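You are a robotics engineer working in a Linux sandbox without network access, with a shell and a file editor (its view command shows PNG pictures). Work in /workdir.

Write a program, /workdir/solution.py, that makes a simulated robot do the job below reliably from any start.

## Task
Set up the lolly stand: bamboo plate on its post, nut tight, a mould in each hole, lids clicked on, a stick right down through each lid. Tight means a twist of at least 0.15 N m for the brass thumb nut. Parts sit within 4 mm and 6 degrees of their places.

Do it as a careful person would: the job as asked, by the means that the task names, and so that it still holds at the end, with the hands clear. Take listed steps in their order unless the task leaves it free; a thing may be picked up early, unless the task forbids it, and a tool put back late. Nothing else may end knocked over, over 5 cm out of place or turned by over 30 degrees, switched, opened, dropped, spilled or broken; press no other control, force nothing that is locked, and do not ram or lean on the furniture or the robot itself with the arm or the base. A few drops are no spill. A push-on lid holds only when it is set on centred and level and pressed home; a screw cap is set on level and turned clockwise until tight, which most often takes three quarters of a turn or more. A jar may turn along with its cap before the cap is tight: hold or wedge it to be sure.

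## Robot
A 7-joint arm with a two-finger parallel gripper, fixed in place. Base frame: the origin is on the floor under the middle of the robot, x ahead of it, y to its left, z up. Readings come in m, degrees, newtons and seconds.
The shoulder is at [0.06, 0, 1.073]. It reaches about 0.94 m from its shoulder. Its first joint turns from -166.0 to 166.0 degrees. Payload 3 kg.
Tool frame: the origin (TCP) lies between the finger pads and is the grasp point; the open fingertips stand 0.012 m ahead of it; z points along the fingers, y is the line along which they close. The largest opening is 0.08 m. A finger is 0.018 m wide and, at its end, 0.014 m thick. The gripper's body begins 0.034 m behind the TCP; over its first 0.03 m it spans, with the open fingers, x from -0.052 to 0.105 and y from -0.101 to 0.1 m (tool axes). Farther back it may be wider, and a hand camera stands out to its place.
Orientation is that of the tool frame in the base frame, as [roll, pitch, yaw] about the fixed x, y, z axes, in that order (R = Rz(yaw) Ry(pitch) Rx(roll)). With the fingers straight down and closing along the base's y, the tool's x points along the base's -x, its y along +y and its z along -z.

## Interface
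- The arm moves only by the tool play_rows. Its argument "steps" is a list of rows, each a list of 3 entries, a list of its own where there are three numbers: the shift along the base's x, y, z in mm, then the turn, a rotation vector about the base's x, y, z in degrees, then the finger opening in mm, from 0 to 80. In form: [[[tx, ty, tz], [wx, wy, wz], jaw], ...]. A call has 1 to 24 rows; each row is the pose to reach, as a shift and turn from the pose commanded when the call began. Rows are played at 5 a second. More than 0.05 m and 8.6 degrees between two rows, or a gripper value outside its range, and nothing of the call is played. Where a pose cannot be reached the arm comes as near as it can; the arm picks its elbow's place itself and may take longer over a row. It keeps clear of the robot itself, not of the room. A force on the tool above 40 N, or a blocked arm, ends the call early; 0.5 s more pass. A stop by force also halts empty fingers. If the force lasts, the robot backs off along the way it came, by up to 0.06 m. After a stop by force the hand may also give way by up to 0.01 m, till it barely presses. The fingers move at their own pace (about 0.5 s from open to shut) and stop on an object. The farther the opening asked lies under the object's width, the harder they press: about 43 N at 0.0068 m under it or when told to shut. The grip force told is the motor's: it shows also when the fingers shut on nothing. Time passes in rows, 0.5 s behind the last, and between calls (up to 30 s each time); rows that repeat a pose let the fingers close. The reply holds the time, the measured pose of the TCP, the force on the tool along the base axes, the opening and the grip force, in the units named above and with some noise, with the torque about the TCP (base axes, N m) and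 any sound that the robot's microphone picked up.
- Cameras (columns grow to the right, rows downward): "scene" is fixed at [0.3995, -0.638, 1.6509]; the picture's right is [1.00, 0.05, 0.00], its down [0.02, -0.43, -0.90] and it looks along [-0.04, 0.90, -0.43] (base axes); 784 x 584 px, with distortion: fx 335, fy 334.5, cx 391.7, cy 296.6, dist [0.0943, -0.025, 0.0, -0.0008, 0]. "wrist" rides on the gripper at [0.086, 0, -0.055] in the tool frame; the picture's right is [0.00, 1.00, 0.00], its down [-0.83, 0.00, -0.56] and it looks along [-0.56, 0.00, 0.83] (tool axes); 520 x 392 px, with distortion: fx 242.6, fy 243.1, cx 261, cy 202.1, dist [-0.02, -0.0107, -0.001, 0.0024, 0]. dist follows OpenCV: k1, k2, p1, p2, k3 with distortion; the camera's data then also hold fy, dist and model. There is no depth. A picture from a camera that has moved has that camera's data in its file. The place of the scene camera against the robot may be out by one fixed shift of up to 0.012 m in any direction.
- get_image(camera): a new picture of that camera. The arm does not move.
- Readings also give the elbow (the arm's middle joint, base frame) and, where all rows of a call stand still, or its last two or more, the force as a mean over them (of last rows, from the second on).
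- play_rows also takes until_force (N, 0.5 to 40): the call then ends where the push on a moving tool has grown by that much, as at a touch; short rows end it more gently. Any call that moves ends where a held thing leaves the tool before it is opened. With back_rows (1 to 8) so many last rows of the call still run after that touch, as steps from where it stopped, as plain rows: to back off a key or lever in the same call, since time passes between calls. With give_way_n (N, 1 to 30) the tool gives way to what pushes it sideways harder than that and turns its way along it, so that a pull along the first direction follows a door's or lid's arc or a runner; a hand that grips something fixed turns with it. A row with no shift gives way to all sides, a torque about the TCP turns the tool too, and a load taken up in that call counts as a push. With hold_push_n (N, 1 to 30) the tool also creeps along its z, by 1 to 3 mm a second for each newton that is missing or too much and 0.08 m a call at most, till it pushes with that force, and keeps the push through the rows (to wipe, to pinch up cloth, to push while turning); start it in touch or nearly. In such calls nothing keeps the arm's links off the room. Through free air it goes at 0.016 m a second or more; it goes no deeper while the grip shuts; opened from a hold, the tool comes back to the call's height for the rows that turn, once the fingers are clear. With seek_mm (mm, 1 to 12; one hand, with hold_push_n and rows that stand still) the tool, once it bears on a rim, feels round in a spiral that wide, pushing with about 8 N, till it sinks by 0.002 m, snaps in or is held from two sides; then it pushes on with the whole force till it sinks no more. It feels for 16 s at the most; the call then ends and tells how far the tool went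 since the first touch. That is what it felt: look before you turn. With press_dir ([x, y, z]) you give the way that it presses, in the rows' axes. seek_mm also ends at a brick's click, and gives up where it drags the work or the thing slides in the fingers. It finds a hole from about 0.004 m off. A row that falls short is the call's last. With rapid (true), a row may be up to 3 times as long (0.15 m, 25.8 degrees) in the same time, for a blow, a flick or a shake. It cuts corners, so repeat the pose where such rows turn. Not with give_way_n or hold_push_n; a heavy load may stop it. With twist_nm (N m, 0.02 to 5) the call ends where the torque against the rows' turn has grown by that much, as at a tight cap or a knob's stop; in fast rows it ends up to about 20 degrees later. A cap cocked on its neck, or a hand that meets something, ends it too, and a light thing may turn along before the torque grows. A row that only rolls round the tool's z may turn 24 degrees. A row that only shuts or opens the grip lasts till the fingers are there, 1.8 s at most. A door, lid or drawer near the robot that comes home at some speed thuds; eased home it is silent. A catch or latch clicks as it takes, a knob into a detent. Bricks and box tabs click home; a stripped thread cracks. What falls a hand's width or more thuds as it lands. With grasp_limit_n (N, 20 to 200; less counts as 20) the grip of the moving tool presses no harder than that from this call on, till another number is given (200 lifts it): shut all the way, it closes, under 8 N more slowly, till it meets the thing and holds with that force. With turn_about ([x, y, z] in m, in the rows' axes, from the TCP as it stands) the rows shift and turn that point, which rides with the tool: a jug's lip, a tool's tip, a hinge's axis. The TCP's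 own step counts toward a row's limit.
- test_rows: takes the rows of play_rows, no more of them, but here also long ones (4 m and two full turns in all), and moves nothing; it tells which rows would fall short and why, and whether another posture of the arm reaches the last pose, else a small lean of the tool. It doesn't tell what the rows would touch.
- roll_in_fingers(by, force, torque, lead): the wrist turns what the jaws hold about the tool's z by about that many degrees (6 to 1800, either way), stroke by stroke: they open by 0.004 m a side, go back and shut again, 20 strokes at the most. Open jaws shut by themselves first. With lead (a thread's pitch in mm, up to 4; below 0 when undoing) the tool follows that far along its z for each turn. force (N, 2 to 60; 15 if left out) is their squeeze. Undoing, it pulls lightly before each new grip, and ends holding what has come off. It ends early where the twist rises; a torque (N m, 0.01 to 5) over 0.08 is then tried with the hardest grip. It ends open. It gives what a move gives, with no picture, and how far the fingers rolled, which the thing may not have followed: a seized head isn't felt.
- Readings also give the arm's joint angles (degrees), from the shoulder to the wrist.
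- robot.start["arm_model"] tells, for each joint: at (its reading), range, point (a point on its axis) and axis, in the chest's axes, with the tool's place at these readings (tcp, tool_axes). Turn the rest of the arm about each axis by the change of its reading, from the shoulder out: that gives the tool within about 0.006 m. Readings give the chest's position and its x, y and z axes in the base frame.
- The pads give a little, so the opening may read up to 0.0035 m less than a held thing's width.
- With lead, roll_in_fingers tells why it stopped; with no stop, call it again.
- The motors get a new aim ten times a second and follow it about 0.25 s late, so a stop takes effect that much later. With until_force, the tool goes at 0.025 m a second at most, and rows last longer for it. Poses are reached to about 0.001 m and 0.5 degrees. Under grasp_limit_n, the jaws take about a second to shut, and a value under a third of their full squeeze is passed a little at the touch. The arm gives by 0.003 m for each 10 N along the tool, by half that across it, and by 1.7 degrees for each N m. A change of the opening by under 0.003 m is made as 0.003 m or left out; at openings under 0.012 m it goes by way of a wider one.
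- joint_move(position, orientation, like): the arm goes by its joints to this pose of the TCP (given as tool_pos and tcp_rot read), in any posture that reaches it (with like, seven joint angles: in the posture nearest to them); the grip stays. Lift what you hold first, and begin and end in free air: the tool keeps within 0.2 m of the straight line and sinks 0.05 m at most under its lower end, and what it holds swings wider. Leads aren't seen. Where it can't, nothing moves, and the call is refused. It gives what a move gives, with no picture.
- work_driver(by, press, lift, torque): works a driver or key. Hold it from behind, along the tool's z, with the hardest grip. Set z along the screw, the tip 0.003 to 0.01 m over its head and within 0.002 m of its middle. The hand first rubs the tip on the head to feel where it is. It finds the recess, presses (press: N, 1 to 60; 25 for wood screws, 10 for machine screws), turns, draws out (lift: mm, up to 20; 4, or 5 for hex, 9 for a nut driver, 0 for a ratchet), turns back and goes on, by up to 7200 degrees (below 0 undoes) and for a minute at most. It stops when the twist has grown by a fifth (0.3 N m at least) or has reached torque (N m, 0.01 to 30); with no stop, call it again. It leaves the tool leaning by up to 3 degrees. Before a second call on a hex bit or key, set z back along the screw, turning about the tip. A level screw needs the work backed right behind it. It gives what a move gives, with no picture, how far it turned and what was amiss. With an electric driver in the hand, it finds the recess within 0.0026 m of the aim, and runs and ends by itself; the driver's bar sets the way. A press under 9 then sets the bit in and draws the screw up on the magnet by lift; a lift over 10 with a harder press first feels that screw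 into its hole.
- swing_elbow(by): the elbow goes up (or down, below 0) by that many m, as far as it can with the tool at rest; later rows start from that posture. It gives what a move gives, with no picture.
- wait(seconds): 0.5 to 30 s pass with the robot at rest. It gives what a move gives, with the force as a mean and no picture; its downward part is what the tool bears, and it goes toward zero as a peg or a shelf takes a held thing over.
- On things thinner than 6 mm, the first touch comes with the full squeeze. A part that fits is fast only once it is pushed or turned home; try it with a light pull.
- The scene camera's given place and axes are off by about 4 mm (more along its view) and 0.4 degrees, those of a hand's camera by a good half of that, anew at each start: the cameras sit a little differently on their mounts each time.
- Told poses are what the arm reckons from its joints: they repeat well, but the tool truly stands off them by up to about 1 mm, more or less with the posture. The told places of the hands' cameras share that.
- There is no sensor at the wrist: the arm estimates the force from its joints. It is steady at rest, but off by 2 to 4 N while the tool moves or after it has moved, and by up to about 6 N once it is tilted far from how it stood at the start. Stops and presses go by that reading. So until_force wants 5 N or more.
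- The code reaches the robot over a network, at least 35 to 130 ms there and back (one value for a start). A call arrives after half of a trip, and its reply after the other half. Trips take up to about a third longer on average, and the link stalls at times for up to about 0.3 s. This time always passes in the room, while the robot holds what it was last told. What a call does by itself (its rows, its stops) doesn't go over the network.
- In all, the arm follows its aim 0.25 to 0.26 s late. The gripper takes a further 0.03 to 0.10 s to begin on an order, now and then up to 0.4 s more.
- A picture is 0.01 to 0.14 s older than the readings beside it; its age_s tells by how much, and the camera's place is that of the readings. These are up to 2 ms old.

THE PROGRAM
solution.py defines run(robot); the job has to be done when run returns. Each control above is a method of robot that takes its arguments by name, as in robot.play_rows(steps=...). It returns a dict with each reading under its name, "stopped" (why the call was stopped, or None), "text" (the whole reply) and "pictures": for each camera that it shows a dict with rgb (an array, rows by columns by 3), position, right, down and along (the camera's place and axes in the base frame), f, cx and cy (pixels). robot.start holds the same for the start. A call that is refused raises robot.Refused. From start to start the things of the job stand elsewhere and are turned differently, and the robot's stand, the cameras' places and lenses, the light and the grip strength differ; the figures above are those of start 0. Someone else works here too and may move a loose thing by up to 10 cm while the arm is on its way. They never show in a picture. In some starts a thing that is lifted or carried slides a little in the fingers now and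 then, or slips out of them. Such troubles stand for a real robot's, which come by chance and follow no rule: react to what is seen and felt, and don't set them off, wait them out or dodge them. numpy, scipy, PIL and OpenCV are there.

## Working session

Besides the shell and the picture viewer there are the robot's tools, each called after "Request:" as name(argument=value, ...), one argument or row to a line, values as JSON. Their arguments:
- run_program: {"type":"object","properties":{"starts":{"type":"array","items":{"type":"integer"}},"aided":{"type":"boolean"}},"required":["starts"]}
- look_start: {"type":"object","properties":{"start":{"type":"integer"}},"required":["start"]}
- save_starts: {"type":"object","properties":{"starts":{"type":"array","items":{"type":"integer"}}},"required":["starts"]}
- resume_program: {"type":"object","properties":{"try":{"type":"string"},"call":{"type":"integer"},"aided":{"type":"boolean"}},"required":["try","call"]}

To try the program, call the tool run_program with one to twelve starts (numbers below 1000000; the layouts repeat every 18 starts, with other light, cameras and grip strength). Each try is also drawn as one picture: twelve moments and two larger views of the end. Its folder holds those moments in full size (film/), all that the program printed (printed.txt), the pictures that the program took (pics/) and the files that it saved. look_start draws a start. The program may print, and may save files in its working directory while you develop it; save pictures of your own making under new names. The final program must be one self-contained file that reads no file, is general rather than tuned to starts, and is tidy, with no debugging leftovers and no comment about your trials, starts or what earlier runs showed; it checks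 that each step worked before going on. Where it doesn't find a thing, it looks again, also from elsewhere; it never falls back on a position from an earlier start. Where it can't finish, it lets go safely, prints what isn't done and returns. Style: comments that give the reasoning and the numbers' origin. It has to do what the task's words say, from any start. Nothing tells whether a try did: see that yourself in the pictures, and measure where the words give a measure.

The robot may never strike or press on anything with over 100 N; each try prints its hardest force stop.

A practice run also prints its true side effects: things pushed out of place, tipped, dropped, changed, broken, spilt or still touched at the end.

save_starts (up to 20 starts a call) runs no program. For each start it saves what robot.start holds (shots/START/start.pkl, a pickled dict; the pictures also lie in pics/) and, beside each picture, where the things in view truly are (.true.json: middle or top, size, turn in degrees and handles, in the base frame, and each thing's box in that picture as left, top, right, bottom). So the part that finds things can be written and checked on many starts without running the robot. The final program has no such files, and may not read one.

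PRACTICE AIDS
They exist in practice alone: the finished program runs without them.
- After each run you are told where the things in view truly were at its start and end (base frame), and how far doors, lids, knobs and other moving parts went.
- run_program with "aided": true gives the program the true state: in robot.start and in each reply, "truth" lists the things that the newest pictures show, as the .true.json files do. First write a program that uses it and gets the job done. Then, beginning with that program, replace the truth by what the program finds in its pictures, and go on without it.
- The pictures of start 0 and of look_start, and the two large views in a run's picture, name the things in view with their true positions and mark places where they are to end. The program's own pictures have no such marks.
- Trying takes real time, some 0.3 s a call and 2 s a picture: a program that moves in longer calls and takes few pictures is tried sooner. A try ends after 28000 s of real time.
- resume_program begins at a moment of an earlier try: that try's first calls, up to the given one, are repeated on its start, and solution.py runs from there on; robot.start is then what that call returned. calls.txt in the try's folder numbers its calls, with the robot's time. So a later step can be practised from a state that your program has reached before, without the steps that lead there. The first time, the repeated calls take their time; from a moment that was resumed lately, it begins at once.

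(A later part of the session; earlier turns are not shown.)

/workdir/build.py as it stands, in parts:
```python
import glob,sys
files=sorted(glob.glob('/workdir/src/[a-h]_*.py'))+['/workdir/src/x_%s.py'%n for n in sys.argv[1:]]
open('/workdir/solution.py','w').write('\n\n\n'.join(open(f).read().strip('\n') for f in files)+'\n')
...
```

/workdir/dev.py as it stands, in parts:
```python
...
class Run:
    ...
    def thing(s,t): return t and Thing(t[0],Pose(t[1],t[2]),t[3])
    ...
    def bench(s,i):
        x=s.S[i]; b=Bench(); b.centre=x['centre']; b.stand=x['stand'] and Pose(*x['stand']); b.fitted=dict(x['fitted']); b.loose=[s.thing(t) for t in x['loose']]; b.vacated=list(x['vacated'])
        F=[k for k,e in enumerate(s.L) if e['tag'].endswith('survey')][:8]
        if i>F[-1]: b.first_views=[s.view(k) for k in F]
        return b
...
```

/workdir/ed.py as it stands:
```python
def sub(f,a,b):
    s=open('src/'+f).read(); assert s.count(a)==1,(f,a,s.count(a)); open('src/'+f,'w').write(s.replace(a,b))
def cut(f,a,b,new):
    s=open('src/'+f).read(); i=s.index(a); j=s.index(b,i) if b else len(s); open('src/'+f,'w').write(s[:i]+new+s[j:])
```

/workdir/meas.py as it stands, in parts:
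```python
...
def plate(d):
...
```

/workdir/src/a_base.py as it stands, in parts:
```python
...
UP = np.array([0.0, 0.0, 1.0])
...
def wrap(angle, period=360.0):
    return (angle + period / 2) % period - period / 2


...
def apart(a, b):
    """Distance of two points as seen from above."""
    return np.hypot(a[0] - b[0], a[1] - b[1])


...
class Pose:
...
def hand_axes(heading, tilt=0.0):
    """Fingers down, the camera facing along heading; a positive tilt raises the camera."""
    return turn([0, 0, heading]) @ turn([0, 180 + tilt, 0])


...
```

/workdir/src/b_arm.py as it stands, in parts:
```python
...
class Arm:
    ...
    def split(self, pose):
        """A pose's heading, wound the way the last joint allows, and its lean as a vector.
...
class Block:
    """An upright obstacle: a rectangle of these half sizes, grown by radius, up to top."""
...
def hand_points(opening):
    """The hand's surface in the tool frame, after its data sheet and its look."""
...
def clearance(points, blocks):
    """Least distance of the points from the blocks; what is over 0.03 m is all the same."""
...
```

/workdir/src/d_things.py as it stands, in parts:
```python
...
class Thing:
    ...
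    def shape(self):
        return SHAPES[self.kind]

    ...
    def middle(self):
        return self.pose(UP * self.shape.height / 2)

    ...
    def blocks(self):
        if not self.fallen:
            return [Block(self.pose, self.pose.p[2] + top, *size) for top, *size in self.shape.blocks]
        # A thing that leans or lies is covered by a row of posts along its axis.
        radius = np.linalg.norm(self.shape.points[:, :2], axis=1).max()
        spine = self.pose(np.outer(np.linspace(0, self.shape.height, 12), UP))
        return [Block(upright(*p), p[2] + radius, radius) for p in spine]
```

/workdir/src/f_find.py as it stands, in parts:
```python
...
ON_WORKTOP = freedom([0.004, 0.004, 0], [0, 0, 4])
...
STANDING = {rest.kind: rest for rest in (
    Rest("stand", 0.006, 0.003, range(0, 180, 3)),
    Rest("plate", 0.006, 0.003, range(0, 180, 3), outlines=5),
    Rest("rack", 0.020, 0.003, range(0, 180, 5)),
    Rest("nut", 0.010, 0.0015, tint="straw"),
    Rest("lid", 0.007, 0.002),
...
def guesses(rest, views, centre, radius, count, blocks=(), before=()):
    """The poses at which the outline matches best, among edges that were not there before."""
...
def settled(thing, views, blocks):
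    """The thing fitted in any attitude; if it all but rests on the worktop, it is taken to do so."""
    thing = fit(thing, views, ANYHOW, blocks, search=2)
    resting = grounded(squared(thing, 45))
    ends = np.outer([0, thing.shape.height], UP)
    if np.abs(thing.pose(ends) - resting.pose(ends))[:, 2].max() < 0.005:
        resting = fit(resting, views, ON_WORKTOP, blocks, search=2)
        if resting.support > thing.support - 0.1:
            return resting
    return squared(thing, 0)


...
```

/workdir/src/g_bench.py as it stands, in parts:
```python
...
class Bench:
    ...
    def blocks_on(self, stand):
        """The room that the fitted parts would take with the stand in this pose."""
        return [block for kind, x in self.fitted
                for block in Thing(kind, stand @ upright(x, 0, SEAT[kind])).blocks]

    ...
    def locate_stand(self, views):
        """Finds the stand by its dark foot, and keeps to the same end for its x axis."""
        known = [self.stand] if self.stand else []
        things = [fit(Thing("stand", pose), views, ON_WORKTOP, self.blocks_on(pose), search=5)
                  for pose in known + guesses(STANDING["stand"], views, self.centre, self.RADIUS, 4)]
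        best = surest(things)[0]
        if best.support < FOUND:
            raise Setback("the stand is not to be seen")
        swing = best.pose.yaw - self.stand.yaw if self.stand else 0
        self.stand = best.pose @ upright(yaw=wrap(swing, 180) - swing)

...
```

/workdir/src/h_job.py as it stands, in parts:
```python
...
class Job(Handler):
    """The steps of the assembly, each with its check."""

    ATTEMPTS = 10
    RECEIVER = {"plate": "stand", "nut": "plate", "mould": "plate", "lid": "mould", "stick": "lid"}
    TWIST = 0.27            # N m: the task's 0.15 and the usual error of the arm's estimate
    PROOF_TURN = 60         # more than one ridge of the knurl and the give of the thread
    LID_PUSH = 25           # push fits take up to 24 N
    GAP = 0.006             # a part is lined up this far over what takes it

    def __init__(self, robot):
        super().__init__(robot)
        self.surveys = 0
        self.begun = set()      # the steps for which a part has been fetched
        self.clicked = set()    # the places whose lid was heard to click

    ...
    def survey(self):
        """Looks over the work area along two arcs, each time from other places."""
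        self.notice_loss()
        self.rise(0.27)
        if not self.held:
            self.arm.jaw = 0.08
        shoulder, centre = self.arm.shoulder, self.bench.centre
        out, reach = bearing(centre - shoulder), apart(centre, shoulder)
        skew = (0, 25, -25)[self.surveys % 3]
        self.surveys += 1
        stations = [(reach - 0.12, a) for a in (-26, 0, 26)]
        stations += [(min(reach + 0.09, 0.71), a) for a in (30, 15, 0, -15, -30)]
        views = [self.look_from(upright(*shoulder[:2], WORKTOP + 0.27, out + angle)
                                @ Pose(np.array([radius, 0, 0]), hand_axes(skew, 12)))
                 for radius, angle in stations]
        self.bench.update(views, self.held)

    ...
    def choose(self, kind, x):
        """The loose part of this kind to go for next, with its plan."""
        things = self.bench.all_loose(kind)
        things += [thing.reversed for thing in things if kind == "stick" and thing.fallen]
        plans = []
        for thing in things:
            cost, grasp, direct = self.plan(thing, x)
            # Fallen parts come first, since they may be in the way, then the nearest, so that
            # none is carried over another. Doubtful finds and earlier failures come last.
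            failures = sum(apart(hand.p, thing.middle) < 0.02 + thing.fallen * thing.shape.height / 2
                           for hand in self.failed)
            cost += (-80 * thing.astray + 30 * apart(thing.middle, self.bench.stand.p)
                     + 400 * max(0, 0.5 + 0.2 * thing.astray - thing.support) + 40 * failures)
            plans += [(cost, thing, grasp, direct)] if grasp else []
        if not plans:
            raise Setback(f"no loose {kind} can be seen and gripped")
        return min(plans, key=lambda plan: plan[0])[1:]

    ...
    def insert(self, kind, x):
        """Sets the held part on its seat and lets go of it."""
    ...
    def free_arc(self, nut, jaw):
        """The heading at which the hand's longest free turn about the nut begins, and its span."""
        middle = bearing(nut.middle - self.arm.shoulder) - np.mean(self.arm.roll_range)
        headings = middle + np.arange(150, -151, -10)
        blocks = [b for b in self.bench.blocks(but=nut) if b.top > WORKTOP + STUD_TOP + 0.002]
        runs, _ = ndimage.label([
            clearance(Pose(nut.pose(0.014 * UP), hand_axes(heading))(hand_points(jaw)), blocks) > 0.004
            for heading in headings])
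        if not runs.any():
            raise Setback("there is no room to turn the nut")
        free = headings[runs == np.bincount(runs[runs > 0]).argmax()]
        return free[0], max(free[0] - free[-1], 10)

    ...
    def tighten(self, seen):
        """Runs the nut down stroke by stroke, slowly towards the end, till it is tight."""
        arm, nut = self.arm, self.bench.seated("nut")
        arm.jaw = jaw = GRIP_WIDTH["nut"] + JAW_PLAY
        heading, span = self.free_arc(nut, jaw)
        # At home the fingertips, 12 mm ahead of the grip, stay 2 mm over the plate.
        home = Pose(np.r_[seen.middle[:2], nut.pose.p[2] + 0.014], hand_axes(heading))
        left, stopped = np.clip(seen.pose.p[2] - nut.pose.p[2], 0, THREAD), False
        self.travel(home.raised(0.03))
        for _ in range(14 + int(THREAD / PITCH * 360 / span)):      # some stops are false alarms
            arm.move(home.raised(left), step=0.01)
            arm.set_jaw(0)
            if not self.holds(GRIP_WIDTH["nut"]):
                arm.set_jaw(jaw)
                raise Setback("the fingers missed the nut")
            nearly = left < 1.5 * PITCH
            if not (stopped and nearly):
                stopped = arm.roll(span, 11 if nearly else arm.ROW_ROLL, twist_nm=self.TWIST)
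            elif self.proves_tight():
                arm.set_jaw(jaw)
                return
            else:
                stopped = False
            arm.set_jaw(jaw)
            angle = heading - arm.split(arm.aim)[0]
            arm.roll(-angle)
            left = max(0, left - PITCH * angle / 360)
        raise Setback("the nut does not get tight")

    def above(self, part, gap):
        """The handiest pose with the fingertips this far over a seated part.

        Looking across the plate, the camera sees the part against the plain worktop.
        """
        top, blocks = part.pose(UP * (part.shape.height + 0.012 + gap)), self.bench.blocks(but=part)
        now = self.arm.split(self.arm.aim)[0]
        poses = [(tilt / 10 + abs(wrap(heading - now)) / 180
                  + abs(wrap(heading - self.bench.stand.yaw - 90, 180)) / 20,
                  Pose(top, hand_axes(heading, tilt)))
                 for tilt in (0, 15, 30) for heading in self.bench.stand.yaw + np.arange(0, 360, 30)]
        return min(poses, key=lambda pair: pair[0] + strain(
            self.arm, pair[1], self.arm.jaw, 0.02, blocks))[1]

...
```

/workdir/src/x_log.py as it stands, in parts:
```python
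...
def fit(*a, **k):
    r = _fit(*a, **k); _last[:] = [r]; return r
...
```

```bash
cd /workdir && cat > /tmp/e.py <<'EOF'
import sys; sys.path.insert(0,'/workdir')
from ed import *
sub('h_job.py','''        """Looks over the work area along two arcs, each time from other places."""''','''        """Goes once round over the work area; each time the camera faces another way."""''')
sub('h_job.py','''        stations = [(reach - 0.12, a) for a in (-26, 0, 26)]
        stations += [(min(reach + 0.09, 0.71), a) for a in (30, 15, 0, -15, -30)]
''','''        near, far = reach - 0.12, min(reach + 0.09, 0.71)       # the reach with the fingers down
        stations = [(near, 26), *product([far], (30, 15, 0, -15, -30)), (near, -26), (near, 0)]
''')
sub('h_job.py','''            failures = sum(apart(hand.p, thing.middle) < 0.02 + thing.fallen * thing.shape.height / 2
                           for hand in self.failed)
''','''            radius = 0.02 + thing.fallen * thing.shape.height / 2
            failures = sum(apart(hand.p, thing.middle) < radius for hand in self.failed)
''')
sub('h_job.py','''        runs, _ = ndimage.label([
            clearance(Pose(nut.pose(0.014 * UP), hand_axes(heading))(hand_points(jaw)), blocks) > 0.004
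            for heading in headings])
''','''        hands = [Pose(nut.pose(self.NUT_GRIP * UP), hand_axes(heading)) for heading in headings]
        runs = ndimage.label([clearance(h(hand_points(jaw)), blocks) > 0.004 for h in hands])[0]
''')
sub('h_job.py','''        # At home the fingertips, 12 mm ahead of the grip, stay 2 mm over the plate.
        home = Pose(np.r_[seen.middle[:2], nut.pose.p[2] + 0.014], hand_axes(heading))
''','''        home = Pose(np.r_[seen.middle[:2], nut.pose.p[2] + self.NUT_GRIP], hand_axes(heading))
''')
sub('h_job.py','''    LID_PUSH = 25 ''','''    NUT_GRIP = 0.014        # so the fingertips, 12 mm ahead of the grip, stay 2 mm over the plate
    LID_PUSH = 25 ''')
sub('h_job.py','''        now = self.arm.split(self.arm.aim)[0]
        poses = [(tilt / 10 + abs(wrap(heading - now)) / 180
                  + abs(wrap(heading - self.bench.stand.yaw - 90, 180)) / 20,
                  Pose(top, hand_axes(heading, tilt)))
                 for tilt in (0, 15, 30) for heading in self.bench.stand.yaw + np.arange(0, 360, 30)]
''','''        now, across = self.arm.split(self.arm.aim)[0], self.bench.stand.yaw + 90
        poses = [(tilt / 10 + abs(wrap(across + skew - now)) / 180 + abs(wrap(skew, 180)) / 20,
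                  Pose(top, hand_axes(across + skew, tilt)))
                 for tilt, skew in product((0, 15, 30), range(0, 360, 30))]
''')
sub('d_things.py','''            return [Block(self.pose, self.pose.p[2] + top, *size) for top, *size in self.shape.blocks]
''','''            return [Block(self.pose, self.pose.p[2] + top, *size)
                    for top, *size in self.shape.blocks]
''')
sub('f_find.py','''    """The thing fitted in any attitude; if it all but rests on the worktop, it is taken to do so."""''','''    """The thing fitted in any attitude; if it all but rests on the worktop, it is set on it."""''')
sub('g_bench.py','''        known = [self.stand] if self.stand else []
        things = [fit(Thing("stand", pose), views, ON_WORKTOP, self.blocks_on(pose), search=5)
                  for pose in known + guesses(STANDING["stand"], views, self.centre, self.RADIUS, 4)]
''','''        poses = [self.stand] if self.stand else []
        poses += guesses(STANDING["stand"], views, self.centre, self.RADIUS, 4)
        things = [fit(Thing("stand", pose), views, ON_WORKTOP, self.blocks_on(pose), search=5)
                  for pose in poses]
''')
EOF
python /tmp/e.py && python build.py log && awk 'length>100{print FILENAME": "FNR": "length}' src/[a-h]_*.py; ls runs/019_start0
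cat > judge.py <<'EOF'
# judge.py PREFIX: reads the true end places that the tool printed, if it saved them
import sys,glob,os
for d in sorted(glob.glob('runs/%s_start*'%sys.argv[1])): print(d,[f for f in os.listdir(d) if os.path.isfile(d+'/'+f)])
EOF
```

```text
calls.txt
film
film.png
log.json
out.txt
pics
printed.txt
rows.txt
solution.py
states.pkl
```

Request:
run_program(
  starts=[19,20,22,23,25,26,27,29,30,32,33,35],
)

```text
start 19: the program ran to its end; ended at 687 s after 440 calls; force stops 0; side effects: none; picture: runs/020_start19/film.png
truly, at the start (base frame, m): lolly stand middle [0.324, 0.559, 0.933], turned -45.0 degrees; bamboo plate middle [0.26, 0.429, 0.904], turned -41.0 degrees; lolly mould middle [0.145, 0.576, 0.939], turned -83.0 degrees; lolly stick middle [0.571, 0.355, 0.967], turned 45.0 degrees; lolly mould middle [0.107, 0.682, 0.939], turned -29.0 degrees; lolly stick middle [0.548, 0.379, 0.967], turned 45.0 degrees; lolly mould middle [0.362, 0.707, 0.939], turned -44.0 degrees; lolly stick middle [0.52, 0.406, 0.967], turned 45.0 degrees; lolly mould middle [0.194, 0.68, 0.939], turned -119.0 degrees; lolly stick middle [0.495, 0.432, 0.967], turned 45.0 degrees; brass thumb nut middle [0.036, 0.627, 0.907], turned 36.0 degrees; slotted lid middle [0.374, 0.307, 0.911], turned -49.0 degrees; slotted lid middle [0.407, 0.21, 0.911], turned -51.0 degrees; slotted lid middle [0.423, 0.36, 0.911], turned -63.0 degrees; slotted lid middle [0.484, 0.288, 0.911], turned -66.0 degrees; teaspoon middle [0.605, 0.435, 0.907], turned -37.0 degrees
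truly, at the end (base frame, m): lolly stand middle [0.323, 0.559, 0.933], turned -44.0 degrees; bamboo plate middle [0.324, 0.559, 0.95], turned -45.0 degrees; lolly mould middle [0.354, 0.529, 0.949], turned -139.0 degrees; lolly stick middle [0.294, 0.588, 0.976], turned 43.0 degrees; lolly mould middle [0.257, 0.624, 0.949], turned -84.0 degrees; lolly stick middle [0.354, 0.529, 0.977], turned 44.0 degrees; lolly mould middle [0.293, 0.588, 0.949], turned -89.0 degrees; lolly stick middle [0.258, 0.624, 0.977], turned 45.0 degrees; lolly mould middle [0.389, 0.494, 0.949], turned -125.0 degrees; lolly stick middle [0.389, 0.493, 0.976], turned 45.0 degrees; brass thumb nut middle [0.323, 0.559, 0.961], turned 17.0 degrees; slotted lid middle [0.354, 0.529, 0.991], turned 43.0 degrees; slotted lid middle [0.257, 0.624, 0.991], turned 45.0 degrees; slotted lid middle [0.389, 0.494, 0.991], turned -135.0 degrees; slotted lid middle [0.293, 0.588, 0.991], turned -136.0 degrees; dried date middle [0.501, 0.563, 0.915], turned -50.0 degrees
 0.96 gla 0.71 gla 0.58 gla 0.51
The lolly stand is set up.

start 20: the program ran to its end; ended at 692 s after 443 calls; force stops 0; side effects: none; picture: runs/020_start20/film.png
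truly, at the start (base frame, m): lolly stand middle [0.153, 0.527, 0.933], turned -22.0 degrees; bamboo plate middle [0.182, 0.345, 0.904], turned 0.0 degrees; lolly mould middle [-0.039, 0.453, 0.939], turned -1.0 degrees; lolly stick middle [0.452, 0.555, 0.967], turned 90.0 degrees; lolly mould middle [-0.079, 0.377, 0.939], turned 21.0 degrees; lolly stick middle [0.42, 0.555, 0.967], turned 90.0 degrees; lolly mould middle [0.001, 0.719, 0.939], turned -13.0 degrees; lolly stick middle [0.38, 0.555, 0.967], turned 90.0 degrees; lolly mould middle [-0.034, 0.517, 0.939], turned 75.0 degrees; lolly stick middle [0.344, 0.555, 0.967], turned 90.0 degrees; brass thumb nut middle [0.122, 0.41, 0.907], turned -4.0 degrees; slotted lid middle [0.362, 0.363, 0.911], turned 8.0 degrees; slotted lid middle [0.446, 0.401, 0.911], turned -19.0 degrees; slotted lid middle [0.347, 0.459, 0.911], turned 0.0 degrees; slotted lid middle [0.407, 0.469, 0.911], turned 9.0 degrees; drinking glass middle [0.14, 0.695, 0.955], turned 0.0 degrees
truly, at the end (base frame, m): lolly stand middle [0.153, 0.526, 0.933], turned -22.0 degrees; bamboo plate middle [0.152, 0.526, 0.95], turned 158.0 degrees; lolly mould middle [0.191, 0.51, 0.949], turned -65.0 degrees; lolly stick middle [0.065, 0.562, 0.977], turned 62.0 degrees; lolly mould middle [0.065, 0.561, 0.949], turned -40.0 degrees; lolly stick middle [0.114, 0.541, 0.977], turned 68.0 degrees; lolly mould middle [0.113, 0.541, 0.949], turned -54.0 degrees; lolly stick middle [0.191, 0.511, 0.977], turned 67.0 degrees; lolly mould middle [0.239, 0.492, 0.949], turned 63.0 degrees; lolly stick middle [0.238, 0.493, 0.977], turned 68.0 degrees; brass thumb nut middle [0.153, 0.526, 0.961], turned -34.0 degrees; slotted lid middle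 [0.239, 0.492, 0.991], turned 68.0 degrees; slotted lid middle [0.191, 0.51, 0.991], turned -112.0 degrees; slotted lid middle [0.065, 0.561, 0.991], turned 62.0 degrees; slotted lid middle [0.113, 0.541, 0.991], turned 69.0 degrees; dried date middle [0.256, 0.652, 0.915], turned -5.0 degrees
urvey rac 0.96 gla 0.61 gla 0.59
The lolly stand is set up.

start 22: the program ran to its end; ended at 678 s after 433 calls; force stops 0; side effects: none; picture: runs/020_start22/film.png
truly, at the start (base frame, m): lolly stand middle [0.307, 0.529, 0.933], turned -56.0 degrees; bamboo plate middle [0.258, 0.422, 0.904], turned -48.0 degrees; lolly mould middle [0.077, 0.622, 0.939], turned 75.0 degrees; lolly stick middle [0.571, 0.355, 0.967], turned 45.0 degrees; lolly mould middle [0.107, 0.701, 0.939], turned -62.0 degrees; lolly stick middle [0.548, 0.379, 0.967], turned 45.0 degrees; lolly stick middle [0.52, 0.406, 0.967], turned 45.0 degrees; lolly mould middle [0.183, 0.723, 0.939], turned -112.0 degrees; lolly stick middle [0.495, 0.432, 0.967], turned 45.0 degrees; brass thumb nut middle [0.13, 0.545, 0.907], turned -39.0 degrees; slotted lid middle [0.384, 0.312, 0.911], turned -35.0 degrees; slotted lid middle [0.44, 0.235, 0.911], turned -22.0 degrees; slotted lid middle [0.429, 0.382, 0.911], turned -31.0 degrees; slotted lid middle [0.506, 0.301, 0.911], turned -44.0 degrees; teaspoon middle [0.605, 0.435, 0.907], turned -37.0 degrees
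truly, at the end (base frame, m): lolly stand middle [0.307, 0.529, 0.933], turned -56.0 degrees; bamboo plate middle [0.307, 0.53, 0.95], turned -56.0 degrees; lolly mould middle [0.33, 0.494, 0.949], turned 19.0 degrees; lolly stick middle [0.256, 0.607, 0.977], turned 34.0 degrees; lolly mould middle [0.283, 0.565, 0.949], turned -117.0 degrees; lolly stick middle [0.283, 0.565, 0.976], turned 35.0 degrees; lolly mould middle [0.255, 0.606, 0.949], turned 92.0 degrees; lolly stick middle [0.331, 0.495, 0.977], turned 34.0 degrees; lolly mould middle [0.359, 0.452, 0.949], turned -108.0 degrees; lolly stick middle [0.36, 0.452, 0.977], turned 36.0 degrees; brass thumb nut middle [0.307, 0.529, 0.961], turned -60.0 degrees; slotted lid middle [0.359, 0.452, 0.991], turned -145.0 degrees; slotted lid middle [0.255, 0.606, 0.991], turned -146.0 degrees; slotted lid middle [0.283, 0.565, 0.991], turned 35.0 degrees; slotted lid middle [0.33, 0.494, 0.991], turned 34.0 degrees; dried date middle [0.501, 0.563, 0.915], turned -50.0 degrees
truly, parts that move: kitchen scale tare button slides from 0 (shut) to 2 (open) mm: -0 at the start, -0 to -0 on the way, -0 at the end
 0.97 gla 0.81 gla 0.59 gla 0.54
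The lolly stand is set up.

start 23: the program ran to its end; ended at 824 s after 486 calls; force stops 0; side effects: none; picture: runs/020_start23/film.png
truly, at the start (base frame, m): lolly stand middle [0.472, 0.647, 0.933], turned -44.0 degrees; bamboo plate middle [0.413, 0.517, 0.904], turned -66.0 degrees; lolly mould middle [0.295, 0.693, 0.939], turned -105.0 degrees; lolly stick middle [0.712, 0.426, 0.967], turned 45.0 degrees; lolly mould middle [0.189, 0.81, 0.939], turned 103.0 degrees; lolly stick middle [0.689, 0.449, 0.967], turned 45.0 degrees; lolly mould middle [0.247, 0.742, 0.939], turned 150.0 degrees; lolly stick middle [0.661, 0.477, 0.967], turned 45.0 degrees; lolly mould middle [0.395, 0.81, 0.939], turned -102.0 degrees; lolly stick middle [0.636, 0.502, 0.967], turned 45.0 degrees; brass thumb nut middle [0.229, 0.629, 0.907], turned -102.0 degrees; slotted lid middle [0.515, 0.366, 0.911], turned -43.0 degrees; slotted lid middle [0.579, 0.278, 0.911], turned -41.0 degrees; slotted lid middle [0.577, 0.43, 0.911], turned -36.0 degrees; slotted lid middle [0.63, 0.328, 0.911], turned -61.0 degrees
truly, at the end (base frame, m): lolly stand middle [0.472, 0.647, 0.933], turned -44.0 degrees; bamboo plate middle [0.472, 0.646, 0.95], turned -44.0 degrees; lolly mould middle [0.538, 0.582, 0.949], turned -109.0 degrees; lolly stick middle [0.406, 0.712, 0.976], turned 48.0 degrees; lolly mould middle [0.406, 0.712, 0.949], turned 119.0 degrees; lolly stick middle [0.443, 0.677, 0.976], turned 46.0 degrees; lolly mould middle [0.503, 0.617, 0.949], turned 95.0 degrees; lolly stick middle [0.503, 0.617, 0.976], turned 47.0 degrees; lolly mould middle [0.443, 0.676, 0.949], turned -176.0 degrees; lolly stick middle [0.538, 0.583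, 0.977], turned 47.0 degrees; brass thumb nut middle [0.472, 0.647, 0.961], turned -126.0 degrees; slotted lid middle [0.503, 0.617, 0.991], turned 48.0 degrees; slotted lid middle [0.406, 0.712, 0.991], turned -132.0 degrees; slotted lid middle [0.538, 0.582, 0.992], turned 47.0 degrees; slotted lid middle [0.443, 0.676, 0.991], turned -133.0 degrees; dried date middle [0.643, 0.634, 0.915], turned -50.0 degrees
 0.63 gla 0.59 gla 0.55 gla 0.51
The lolly stand is set up.

start 25: the program ran to its end; ended at 426 s after 275 calls; force stops 0; side effects: none; picture: runs/020_start25/film.png
truly, at the start (base frame, m): lolly stand middle [0.361, 0.551, 0.933], turned -47.0 degrees; bamboo plate middle [0.254, 0.425, 0.904], turned -41.0 degrees; lolly mould middle [0.119, 0.601, 0.939], turned -35.0 degrees; lolly stick middle [0.571, 0.356, 0.967], turned 45.0 degrees; lolly mould middle [0.084, 0.666, 0.939], turned 152.0 degrees; lolly stick middle [0.548, 0.379, 0.967], turned 45.0 degrees; lolly mould middle [0.261, 0.706, 0.939], turned 119.0 degrees; lolly stick middle [0.52, 0.406, 0.967], turned 45.0 degrees; lolly mould middle [0.153, 0.696, 0.939], turned -126.0 degrees; lolly stick middle [0.494, 0.432, 0.967], turned 45.0 degrees; brass thumb nut middle [0.187, 0.609, 0.907], turned 162.0 degrees; slotted lid middle [0.374, 0.299, 0.911], turned -41.0 degrees; slotted lid middle [0.438, 0.256, 0.911], turned -63.0 degrees; slotted lid middle [0.389, 0.402, 0.911], turned -45.0 degrees; slotted lid middle [0.462, 0.353, 0.911], turned -67.0 degrees
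truly, at the end (base frame, m): lolly stand middle [0.361, 0.551, 0.933], turned -47.0 degrees; bamboo plate middle [0.361, 0.552, 0.95], turned -47.0 degrees; lolly mould middle [0.119, 0.601, 0.939], turned -35.0 degrees; lolly stick middle [0.571, 0.356, 0.967], turned 45.0 degrees; lolly mould middle [0.084, 0.666, 0.939], turned 152.0 degrees; lolly stick middle [0.548, 0.379, 0.967], turned 45.0 degrees; lolly mould middle [0.261, 0.706, 0.939], turned 119.0 degrees; lolly stick middle [0.52, 0.406, 0.967], turned 45.0 degrees; lolly mould middle [0.153, 0.696, 0.939], turned -126.0 degrees; lolly stick middle [0.494, 0.432, 0.967], turned 45.0 degrees; brass thumb nut middle [0.362, 0.521, 0.917], turned 77.0 degrees; slotted lid middle [0.374, 0.299, 0.911], turned -41.0 degrees; slotted lid middle [0.438, 0.256, 0.911], turned -63.0 degrees; slotted lid middle [0.389, 0.402, 0.911], turned -45.0 degrees; slotted lid middle [0.462, 0.353, 0.911], turned -67.0 degrees; drinking glass middle [0.449, 0.675, 0.955], turned -45.0 degrees
ould, mould, lid, lid, lid, lid, stick, stick, stick, stick

start 26: the program ran to its end; ended at 677 s after 475 calls; force stops 0; side effects: none; picture: runs/020_start26/film.png
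truly, at the start (base frame, m): lolly stand middle [0.488, 0.48, 0.933], turned -47.0 degrees; bamboo plate middle [0.356, 0.344, 0.904], turned -43.0 degrees; lolly mould middle [0.37, 0.599, 0.939], turned 6.0 degrees; lolly stick middle [0.712, 0.285, 0.967], turned 45.0 degrees; lolly mould middle [0.188, 0.531, 0.939], turned 25.0 degrees; lolly stick middle [0.689, 0.308, 0.967], turned 45.0 degrees; lolly mould middle [0.492, 0.671, 0.939], turned 148.0 degrees; lolly stick middle [0.661, 0.336, 0.967], turned 45.0 degrees; lolly mould middle [0.239, 0.572, 0.939], turned 120.0 degrees; lolly stick middle [0.636, 0.361, 0.967], turned 45.0 degrees; brass thumb nut middle [0.231, 0.451, 0.907], turned 9.0 degrees; slotted lid middle [0.53, 0.248, 0.911], turned -30.0 degrees; slotted lid middle [0.584, 0.18, 0.911], turned -24.0 degrees; slotted lid middle [0.577, 0.312, 0.911], turned -28.0 degrees; slotted lid middle [0.635, 0.231, 0.911], turned -47.0 degrees
truly, at the end (base frame, m): lolly stand middle [0.488, 0.48, 0.933], turned -47.0 degrees; bamboo plate middle [0.488, 0.48, 0.95], turned -47.0 degrees; lolly mould middle [0.552, 0.413, 0.949], turned 9.0 degrees; lolly stick middle [0.424, 0.548, 0.977], turned 44.0 degrees; lolly mould middle [0.424, 0.547, 0.949], turned -30.0 degrees; lolly stick middle [0.46, 0.511, 0.977], turned 44.0 degrees; lolly mould middle [0.517, 0.449, 0.949], turned 113.0 degrees; lolly mould middle [0.46, 0.511, 0.949], turned 62.0 degrees; lolly stick middle [0.552, 0.414, 0.976], turned 44.0 degrees; brass thumb nut middle [0.488, 0.48, 0.961], turned -11.0 degrees; slotted lid middle [0.517, 0.45, 0.992], turned 44.0 degrees; slotted lid middle [0.424, 0.547, 0.991], turned 45.0 degrees; slotted lid middle [0.552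, 0.413, 0.991], turned 44.0 degrees; slotted lid middle [0.46, 0.511, 0.991], turned 44.0 degrees; dried date middle [0.643, 0.492, 0.915], turned -50.0 degrees; drinking glass middle [0.59, 0.605, 0.955], turned -45.0 degrees
 0.82 gla 0.69 gla 0.64 gla 0.57
The lolly stand is set up.

start 27: the program ran to its end; ended at 823 s after 531 calls; force stops 0; side effects: none; picture: runs/020_start27/film.png
truly, at the start (base frame, m): lolly stand middle [0.338, 0.485, 0.933], turned -45.0 degrees; bamboo plate middle [0.271, 0.398, 0.904], turned -52.0 degrees; lolly mould middle [0.216, 0.623, 0.939], turned -26.0 degrees; lolly stick middle [0.606, 0.32, 0.967], turned 45.0 degrees; lolly mould middle [0.138, 0.678, 0.939], turned 118.0 degrees; lolly stick middle [0.583, 0.343, 0.967], turned 45.0 degrees; lolly mould middle [0.388, 0.71, 0.939], turned -16.0 degrees; lolly stick middle [0.555, 0.371, 0.967], turned 45.0 degrees; lolly mould middle [0.187, 0.729, 0.939], turned -23.0 degrees; lolly stick middle [0.53, 0.396, 0.967], turned 45.0 degrees; brass thumb nut middle [0.121, 0.521, 0.907], turned 108.0 degrees; slotted lid middle [0.406, 0.283, 0.911], turned -54.0 degrees; slotted lid middle [0.42, 0.205, 0.911], turned -62.0 degrees; slotted lid middle [0.472, 0.324, 0.911], turned -34.0 degrees; slotted lid middle [0.533, 0.231, 0.911], turned -34.0 degrees
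truly, at the end (base frame, m): lolly stand middle [0.339, 0.484, 0.933], turned -45.0 degrees; bamboo plate middle [0.339, 0.484, 0.95], turned -45.0 degrees; lolly mould middle [0.405, 0.418, 0.949], turned -23.0 degrees; lolly stick middle [0.274, 0.552, 0.977], turned 49.0 degrees; lolly mould middle [0.368, 0.454, 0.949], turned 61.0 degrees; lolly stick middle [0.31, 0.513, 0.977], turned 46.0 degrees; lolly mould middle [0.31, 0.513, 0.949], turned -12.0 degrees; lolly stick middle [0.368, 0.454, 0.976], turned 55.0 degrees; lolly mould middle [0.274, 0.551, 0.949], turned -57.0 degrees; lolly stick middle [0.406, 0.419, 0.977], turned 45.0 degrees; brass thumb nut middle [0.339, 0.484, 0.961], turned 91.0 degrees; slotted lid middle [0.405, 0.418, 0.991], turned -135.0 degrees; slotted lid middle [0.31, 0.513, 0.991], turned -134.0 degrees; slotted lid middle [0.368, 0.454, 0.991], turned 54.0 degrees; slotted lid middle [0.274, 0.551, 0.991], turned 50.0 degrees; dried date middle [0.537, 0.528, 0.915], turned -50.0 degrees
 0.73 gla 0.62 gla 0.55 gla 0.52
The lolly stand is set up.

start 29: the program ran to its end; ended at 675 s after 442 calls; force stops 0; side effects: none; picture: runs/020_start29/film.png
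truly, at the start (base frame, m): lolly stand middle [0.467, 0.591, 0.933], turned -50.0 degrees; bamboo plate middle [0.355, 0.461, 0.904], turned -46.0 degrees; lolly mould middle [0.216, 0.685, 0.939], turned -35.0 degrees; lolly stick middle [0.677, 0.391, 0.967], turned 45.0 degrees; lolly mould middle [0.173, 0.738, 0.939], turned 36.0 degrees; lolly stick middle [0.654, 0.414, 0.967], turned 45.0 degrees; lolly mould middle [0.311, 0.616, 0.939], turned 42.0 degrees; lolly stick middle [0.626, 0.442, 0.967], turned 45.0 degrees; lolly mould middle [0.318, 0.763, 0.939], turned -1.0 degrees; lolly stick middle [0.601, 0.467, 0.967], turned 45.0 degrees; brass thumb nut middle [0.178, 0.548, 0.907], turned 27.0 degrees; slotted lid middle [0.481, 0.444, 0.911], turned -47.0 degrees; slotted lid middle [0.477, 0.298, 0.911], turned -24.0 degrees; slotted lid middle [0.509, 0.363, 0.911], turned -30.0 degrees; slotted lid middle [0.582, 0.319, 0.911], turned -50.0 degrees
truly, at the end (base frame, m): lolly stand middle [0.465, 0.59, 0.933], turned -50.0 degrees; bamboo plate middle [0.465, 0.59, 0.95], turned -52.0 degrees; lolly mould middle [0.491, 0.557, 0.949], turned -58.0 degrees; lolly stick middle [0.408, 0.664, 0.976], turned 49.0 degrees; lolly mould middle [0.408, 0.664, 0.949], turned -16.0 degrees; lolly stick middle [0.439, 0.624, 0.976], turned 38.0 degrees; lolly mould middle [0.522, 0.517, 0.949], turned 30.0 degrees; lolly stick middle [0.491, 0.557, 0.976], turned 38.0 degrees; lolly mould middle [0.439, 0.623, 0.949], turned -74.0 degrees; lolly stick middle [0.523, 0.518, 0.976], turned 38.0 degrees; brass thumb nut middle [0.465, 0.59, 0.961], turned -1.0 degrees; slotted lid middle [0.522, 0.517, 0.991], turned -142.0 degrees; slotted lid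 middle [0.439, 0.623, 0.991], turned 39.0 degrees; slotted lid middle [0.491, 0.557, 0.991], turned 38.0 degrees; slotted lid middle [0.408, 0.664, 0.991], turned 50.0 degrees; dried date middle [0.607, 0.598, 0.915], turned -50.0 degrees
 0.73 gla 0.67 gla 0.67 gla 0.61
The lolly stand is set up.

start 30: the program ran to its end; ended at 762 s after 489 calls; force stops 0; side effects: none; picture: runs/020_start30/film.png
truly, at the start (base frame, m): lolly stand middle [0.337, 0.444, 0.933], turned 142.0 degrees; bamboo plate middle [0.238, 0.38, 0.904], turned -47.0 degrees; lolly mould middle [0.188, 0.599, 0.939], turned -35.0 degrees; lolly stick middle [0.571, 0.285, 0.967], turned 45.0 degrees; lolly mould middle [0.158, 0.531, 0.939], turned 103.0 degrees; lolly stick middle [0.548, 0.308, 0.967], turned 45.0 degrees; lolly mould middle [0.251, 0.649, 0.939], turned -178.0 degrees; lolly stick middle [0.52, 0.336, 0.967], turned 45.0 degrees; lolly mould middle [0.077, 0.621, 0.939], turned 77.0 degrees; lolly stick middle [0.495, 0.361, 0.967], turned 45.0 degrees; brass thumb nut middle [0.076, 0.518, 0.907], turned -66.0 degrees; slotted lid middle [0.38, 0.216, 0.911], turned -45.0 degrees; slotted lid middle [0.434, 0.138, 0.911], turned -52.0 degrees; slotted lid middle [0.428, 0.275, 0.911], turned -46.0 degrees; slotted lid middle [0.524, 0.215, 0.911], turned -67.0 degrees
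truly, at the end (base frame, m): lolly stand middle [0.337, 0.444, 0.933], turned 142.0 degrees; bamboo plate middle [0.337, 0.444, 0.95], turned -38.0 degrees; lolly mould middle [0.37, 0.418, 0.949], turned -93.0 degrees; lolly stick middle [0.263, 0.502, 0.976], turned 53.0 degrees; lolly mould middle [0.411, 0.386, 0.949], turned 95.0 degrees; lolly stick middle [0.305, 0.472, 0.977], turned 53.0 degrees; lolly mould middle [0.304, 0.471, 0.949], turned 125.0 degrees; lolly stick middle [0.369, 0.419, 0.976], turned 53.0 degrees; lolly mould middle [0.263, 0.501, 0.949], turned 18.0 degrees; brass thumb nut middle [0.337, 0.444, 0.961], turned -91.0 degrees; slotted lid middle [0.37, 0.418, 0.991], turned -128.0 degrees; slotted lid middle [0.263, 0.501, 0.991], turned 52.0 degrees; slotted lid middle [0.411, 0.386, 0.991], turned 52.0 degrees; slotted lid middle [0.304, 0.471, 0.991], turned -127.0 degrees; dried date middle [0.501, 0.492, 0.915], turned -50.0 degrees; drinking glass middle [0.449, 0.605, 0.955], turned -45.0 degrees
 0.80 gla 0.65 gla 0.63 gla 0.61
The lolly stand is set up.

start 32: the program ran to its end; ended at 1060 s after 534 calls; force stops 0; side effects: none; picture: runs/020_start32/film.png
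truly, at the start (base frame, m): lolly stand middle [0.329, 0.42, 0.933], turned -46.0 degrees; bamboo plate middle [0.209, 0.361, 0.904], turned -42.0 degrees; lolly mould middle [0.339, 0.567, 0.939], turned 59.0 degrees; lolly stick middle [0.571, 0.285, 0.967], turned 45.0 degrees; lolly mould middle [0.126, 0.662, 0.939], turned -10.0 degrees; lolly stick middle [0.548, 0.308, 0.967], turned 45.0 degrees; lolly mould middle [0.261, 0.595, 0.939], turned 51.0 degrees; lolly stick middle [0.52, 0.336, 0.967], turned 45.0 degrees; lolly mould middle [0.082, 0.62, 0.939], turned 130.0 degrees; lolly stick middle [0.494, 0.361, 0.967], turned 45.0 degrees; brass thumb nut middle [0.037, 0.546, 0.907], turned 124.0 degrees; slotted lid middle [0.349, 0.208, 0.911], turned -28.0 degrees; slotted lid middle [0.448, 0.178, 0.911], turned -42.0 degrees; slotted lid middle [0.439, 0.292, 0.911], turned -66.0 degrees; slotted lid middle [0.522, 0.252, 0.911], turned -51.0 degrees; drinking glass middle [0.449, 0.605, 0.955], turned -45.0 degrees
truly, at the end (base frame, m): lolly stand middle [0.329, 0.42, 0.933], turned -46.0 degrees; bamboo plate middle [0.329, 0.419, 0.95], turned -46.0 degrees; lolly mould middle [0.392, 0.352, 0.949], turned 33.0 degrees; lolly stick middle [0.571, 0.285, 0.967], turned 45.0 degrees; lolly mould middle [0.299, 0.448, 0.949], turned -66.0 degrees; lolly stick middle [0.548, 0.308, 0.967], turned 45.0 degrees; lolly mould middle [0.359, 0.388, 0.949], turned -5.0 degrees; lolly stick middle [0.52, 0.336, 0.967], turned 45.0 degrees; lolly mould middle [0.264, 0.486, 0.949], turned 74.0 degrees; lolly stick middle [0.494, 0.361, 0.967], turned 45.0 degrees; brass thumb nut middle [0.329, 0.42, 0.961], turned 104.0 degrees; slotted lid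 middle [0.392, 0.352, 0.991], turned 44.0 degrees; slotted lid middle [0.359, 0.388, 0.991], turned -135.0 degrees; slotted lid middle [0.299, 0.448, 0.991], turned 44.0 degrees; slotted lid middle [0.127, 0.153, 0.057], turned 27.0 degrees; dried date middle [0.501, 0.492, 0.915], turned -50.0 degrees
 failed too often
Not done: lid, stick, stick, stick, stick

start 33: the program ran to its end; ended at 691 s after 443 calls; force stops 0; side effects: none; picture: runs/020_start33/film.png
truly, at the start (base frame, m): lolly stand middle [0.41, 0.556, 0.933], turned -47.0 degrees; bamboo plate middle [0.324, 0.43, 0.904], turned -36.0 degrees; lolly mould middle [0.177, 0.61, 0.939], turned 46.0 degrees; lolly stick middle [0.642, 0.356, 0.967], turned 45.0 degrees; lolly mould middle [0.183, 0.694, 0.939], turned 34.0 degrees; lolly stick middle [0.618, 0.379, 0.967], turned 45.0 degrees; lolly mould middle [0.32, 0.748, 0.939], turned 140.0 degrees; lolly stick middle [0.591, 0.407, 0.967], turned 45.0 degrees; lolly mould middle [0.109, 0.717, 0.939], turned -171.0 degrees; lolly stick middle [0.565, 0.432, 0.967], turned 45.0 degrees; brass thumb nut middle [0.215, 0.573, 0.907], turned 173.0 degrees; slotted lid middle [0.42, 0.26, 0.911], turned -50.0 degrees; slotted lid middle [0.501, 0.229, 0.911], turned -18.0 degrees; slotted lid middle [0.513, 0.401, 0.911], turned -63.0 degrees; slotted lid middle [0.58, 0.32, 0.911], turned -61.0 degrees
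truly, at the end (base frame, m): lolly stand middle [0.41, 0.554, 0.933], turned -48.0 degrees; bamboo plate middle [0.411, 0.555, 0.95], turned -48.0 degrees; lolly mould middle [0.473, 0.485, 0.949], turned 38.0 degrees; lolly stick middle [0.349, 0.624, 0.976], turned 48.0 degrees; lolly mould middle [0.439, 0.523, 0.949], turned -24.0 degrees; lolly stick middle [0.382, 0.586, 0.976], turned 42.0 degrees; lolly mould middle [0.381, 0.585, 0.949], turned 53.0 degrees; lolly stick middle [0.44, 0.524, 0.977], turned 44.0 degrees; lolly mould middle [0.348, 0.624, 0.949], turned 137.0 degrees; lolly stick middle [0.473, 0.486, 0.976], turned 43.0 degrees; brass thumb nut middle [0.41, 0.554, 0.961], turned 152.0 degrees; slotted lid middle [0.473, 0.485, 0.991], turned -137.0 degrees; slotted lid middle [0.439, 0.523, 0.991], turned 43.0 degrees; slotted lid middle [0.381, 0.585, 0.991], turned -136.0 degrees; slotted lid middle [0.348, 0.624, 0.991], turned -132.0 degrees; dried date middle [0.572, 0.563, 0.915], turned -50.0 degrees
 0.71 gla 0.60 gla 0.55 gla 0.51
The lolly stand is set up.

start 35: the program ran to its end; ended at 703 s after 437 calls; force stops 0; side effects: none; picture: runs/020_start35/film.png
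truly, at the start (base frame, m): lolly stand middle [0.725, 0.082, 0.933], turned -88.0 degrees; bamboo plate middle [0.631, 0.066, 0.904], turned -87.0 degrees; lolly mould middle [0.634, 0.248, 0.939], turned -98.0 degrees; lolly stick middle [0.805, -0.203, 0.967], turned 0.0 degrees; lolly mould middle [0.739, 0.317, 0.939], turned 74.0 degrees; lolly stick middle [0.805, -0.17, 0.967], turned 0.0 degrees; lolly mould middle [0.863, 0.092, 0.939], turned -64.0 degrees; lolly stick middle [0.805, -0.131, 0.967], turned 0.0 degrees; lolly mould middle [0.836, 0.275, 0.939], turned -119.0 degrees; lolly stick middle [0.805, -0.095, 0.967], turned 0.0 degrees; brass thumb nut middle [0.625, 0.302, 0.907], turned -74.0 degrees; slotted lid middle [0.614, -0.108, 0.911], turned -94.0 degrees; slotted lid middle [0.642, -0.211, 0.911], turned -93.0 degrees; slotted lid middle [0.698, -0.104, 0.911], turned -119.0 degrees; slotted lid middle [0.74, -0.226, 0.911], turned -84.0 degrees
truly, at the end (base frame, m): lolly stand middle [0.725, 0.082, 0.933], turned -88.0 degrees; bamboo plate middle [0.725, 0.082, 0.95], turned -88.0 degrees; lolly mould middle [0.728, -0.011, 0.949], turned -105.0 degrees; lolly stick middle [0.722, 0.175, 0.976], turned 2.0 degrees; lolly mould middle [0.722, 0.124, 0.949], turned 17.0 degrees; lolly stick middle [0.723, 0.125, 0.976], turned 4.0 degrees; lolly mould middle [0.727, 0.041, 0.949], turned -121.0 degrees; lolly stick middle [0.727, 0.041, 0.976], turned 2.0 degrees; lolly mould middle [0.721, 0.175, 0.949], turned 173.0 degrees; lolly stick middle [0.729, -0.012, 0.976], turned 4.0 degrees; brass thumb nut middle [0.725, 0.082, 0.961], turned -93.0 degrees; slotted lid middle [0.728, -0.011, 0.991], turned -176.0 degrees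; slotted lid middle [0.727, 0.041, 0.991], turned -178.0 degrees; slotted lid middle [0.722, 0.124, 0.991], turned -176.0 degrees; slotted lid middle [0.721, 0.175, 0.991], turned 2.0 degrees; dried date middle [0.902, -0.006, 0.915], turned -95.0 degrees
 0.77 gla 0.57 gla 0.56 gla 0.53
The lolly stand is set up.
```

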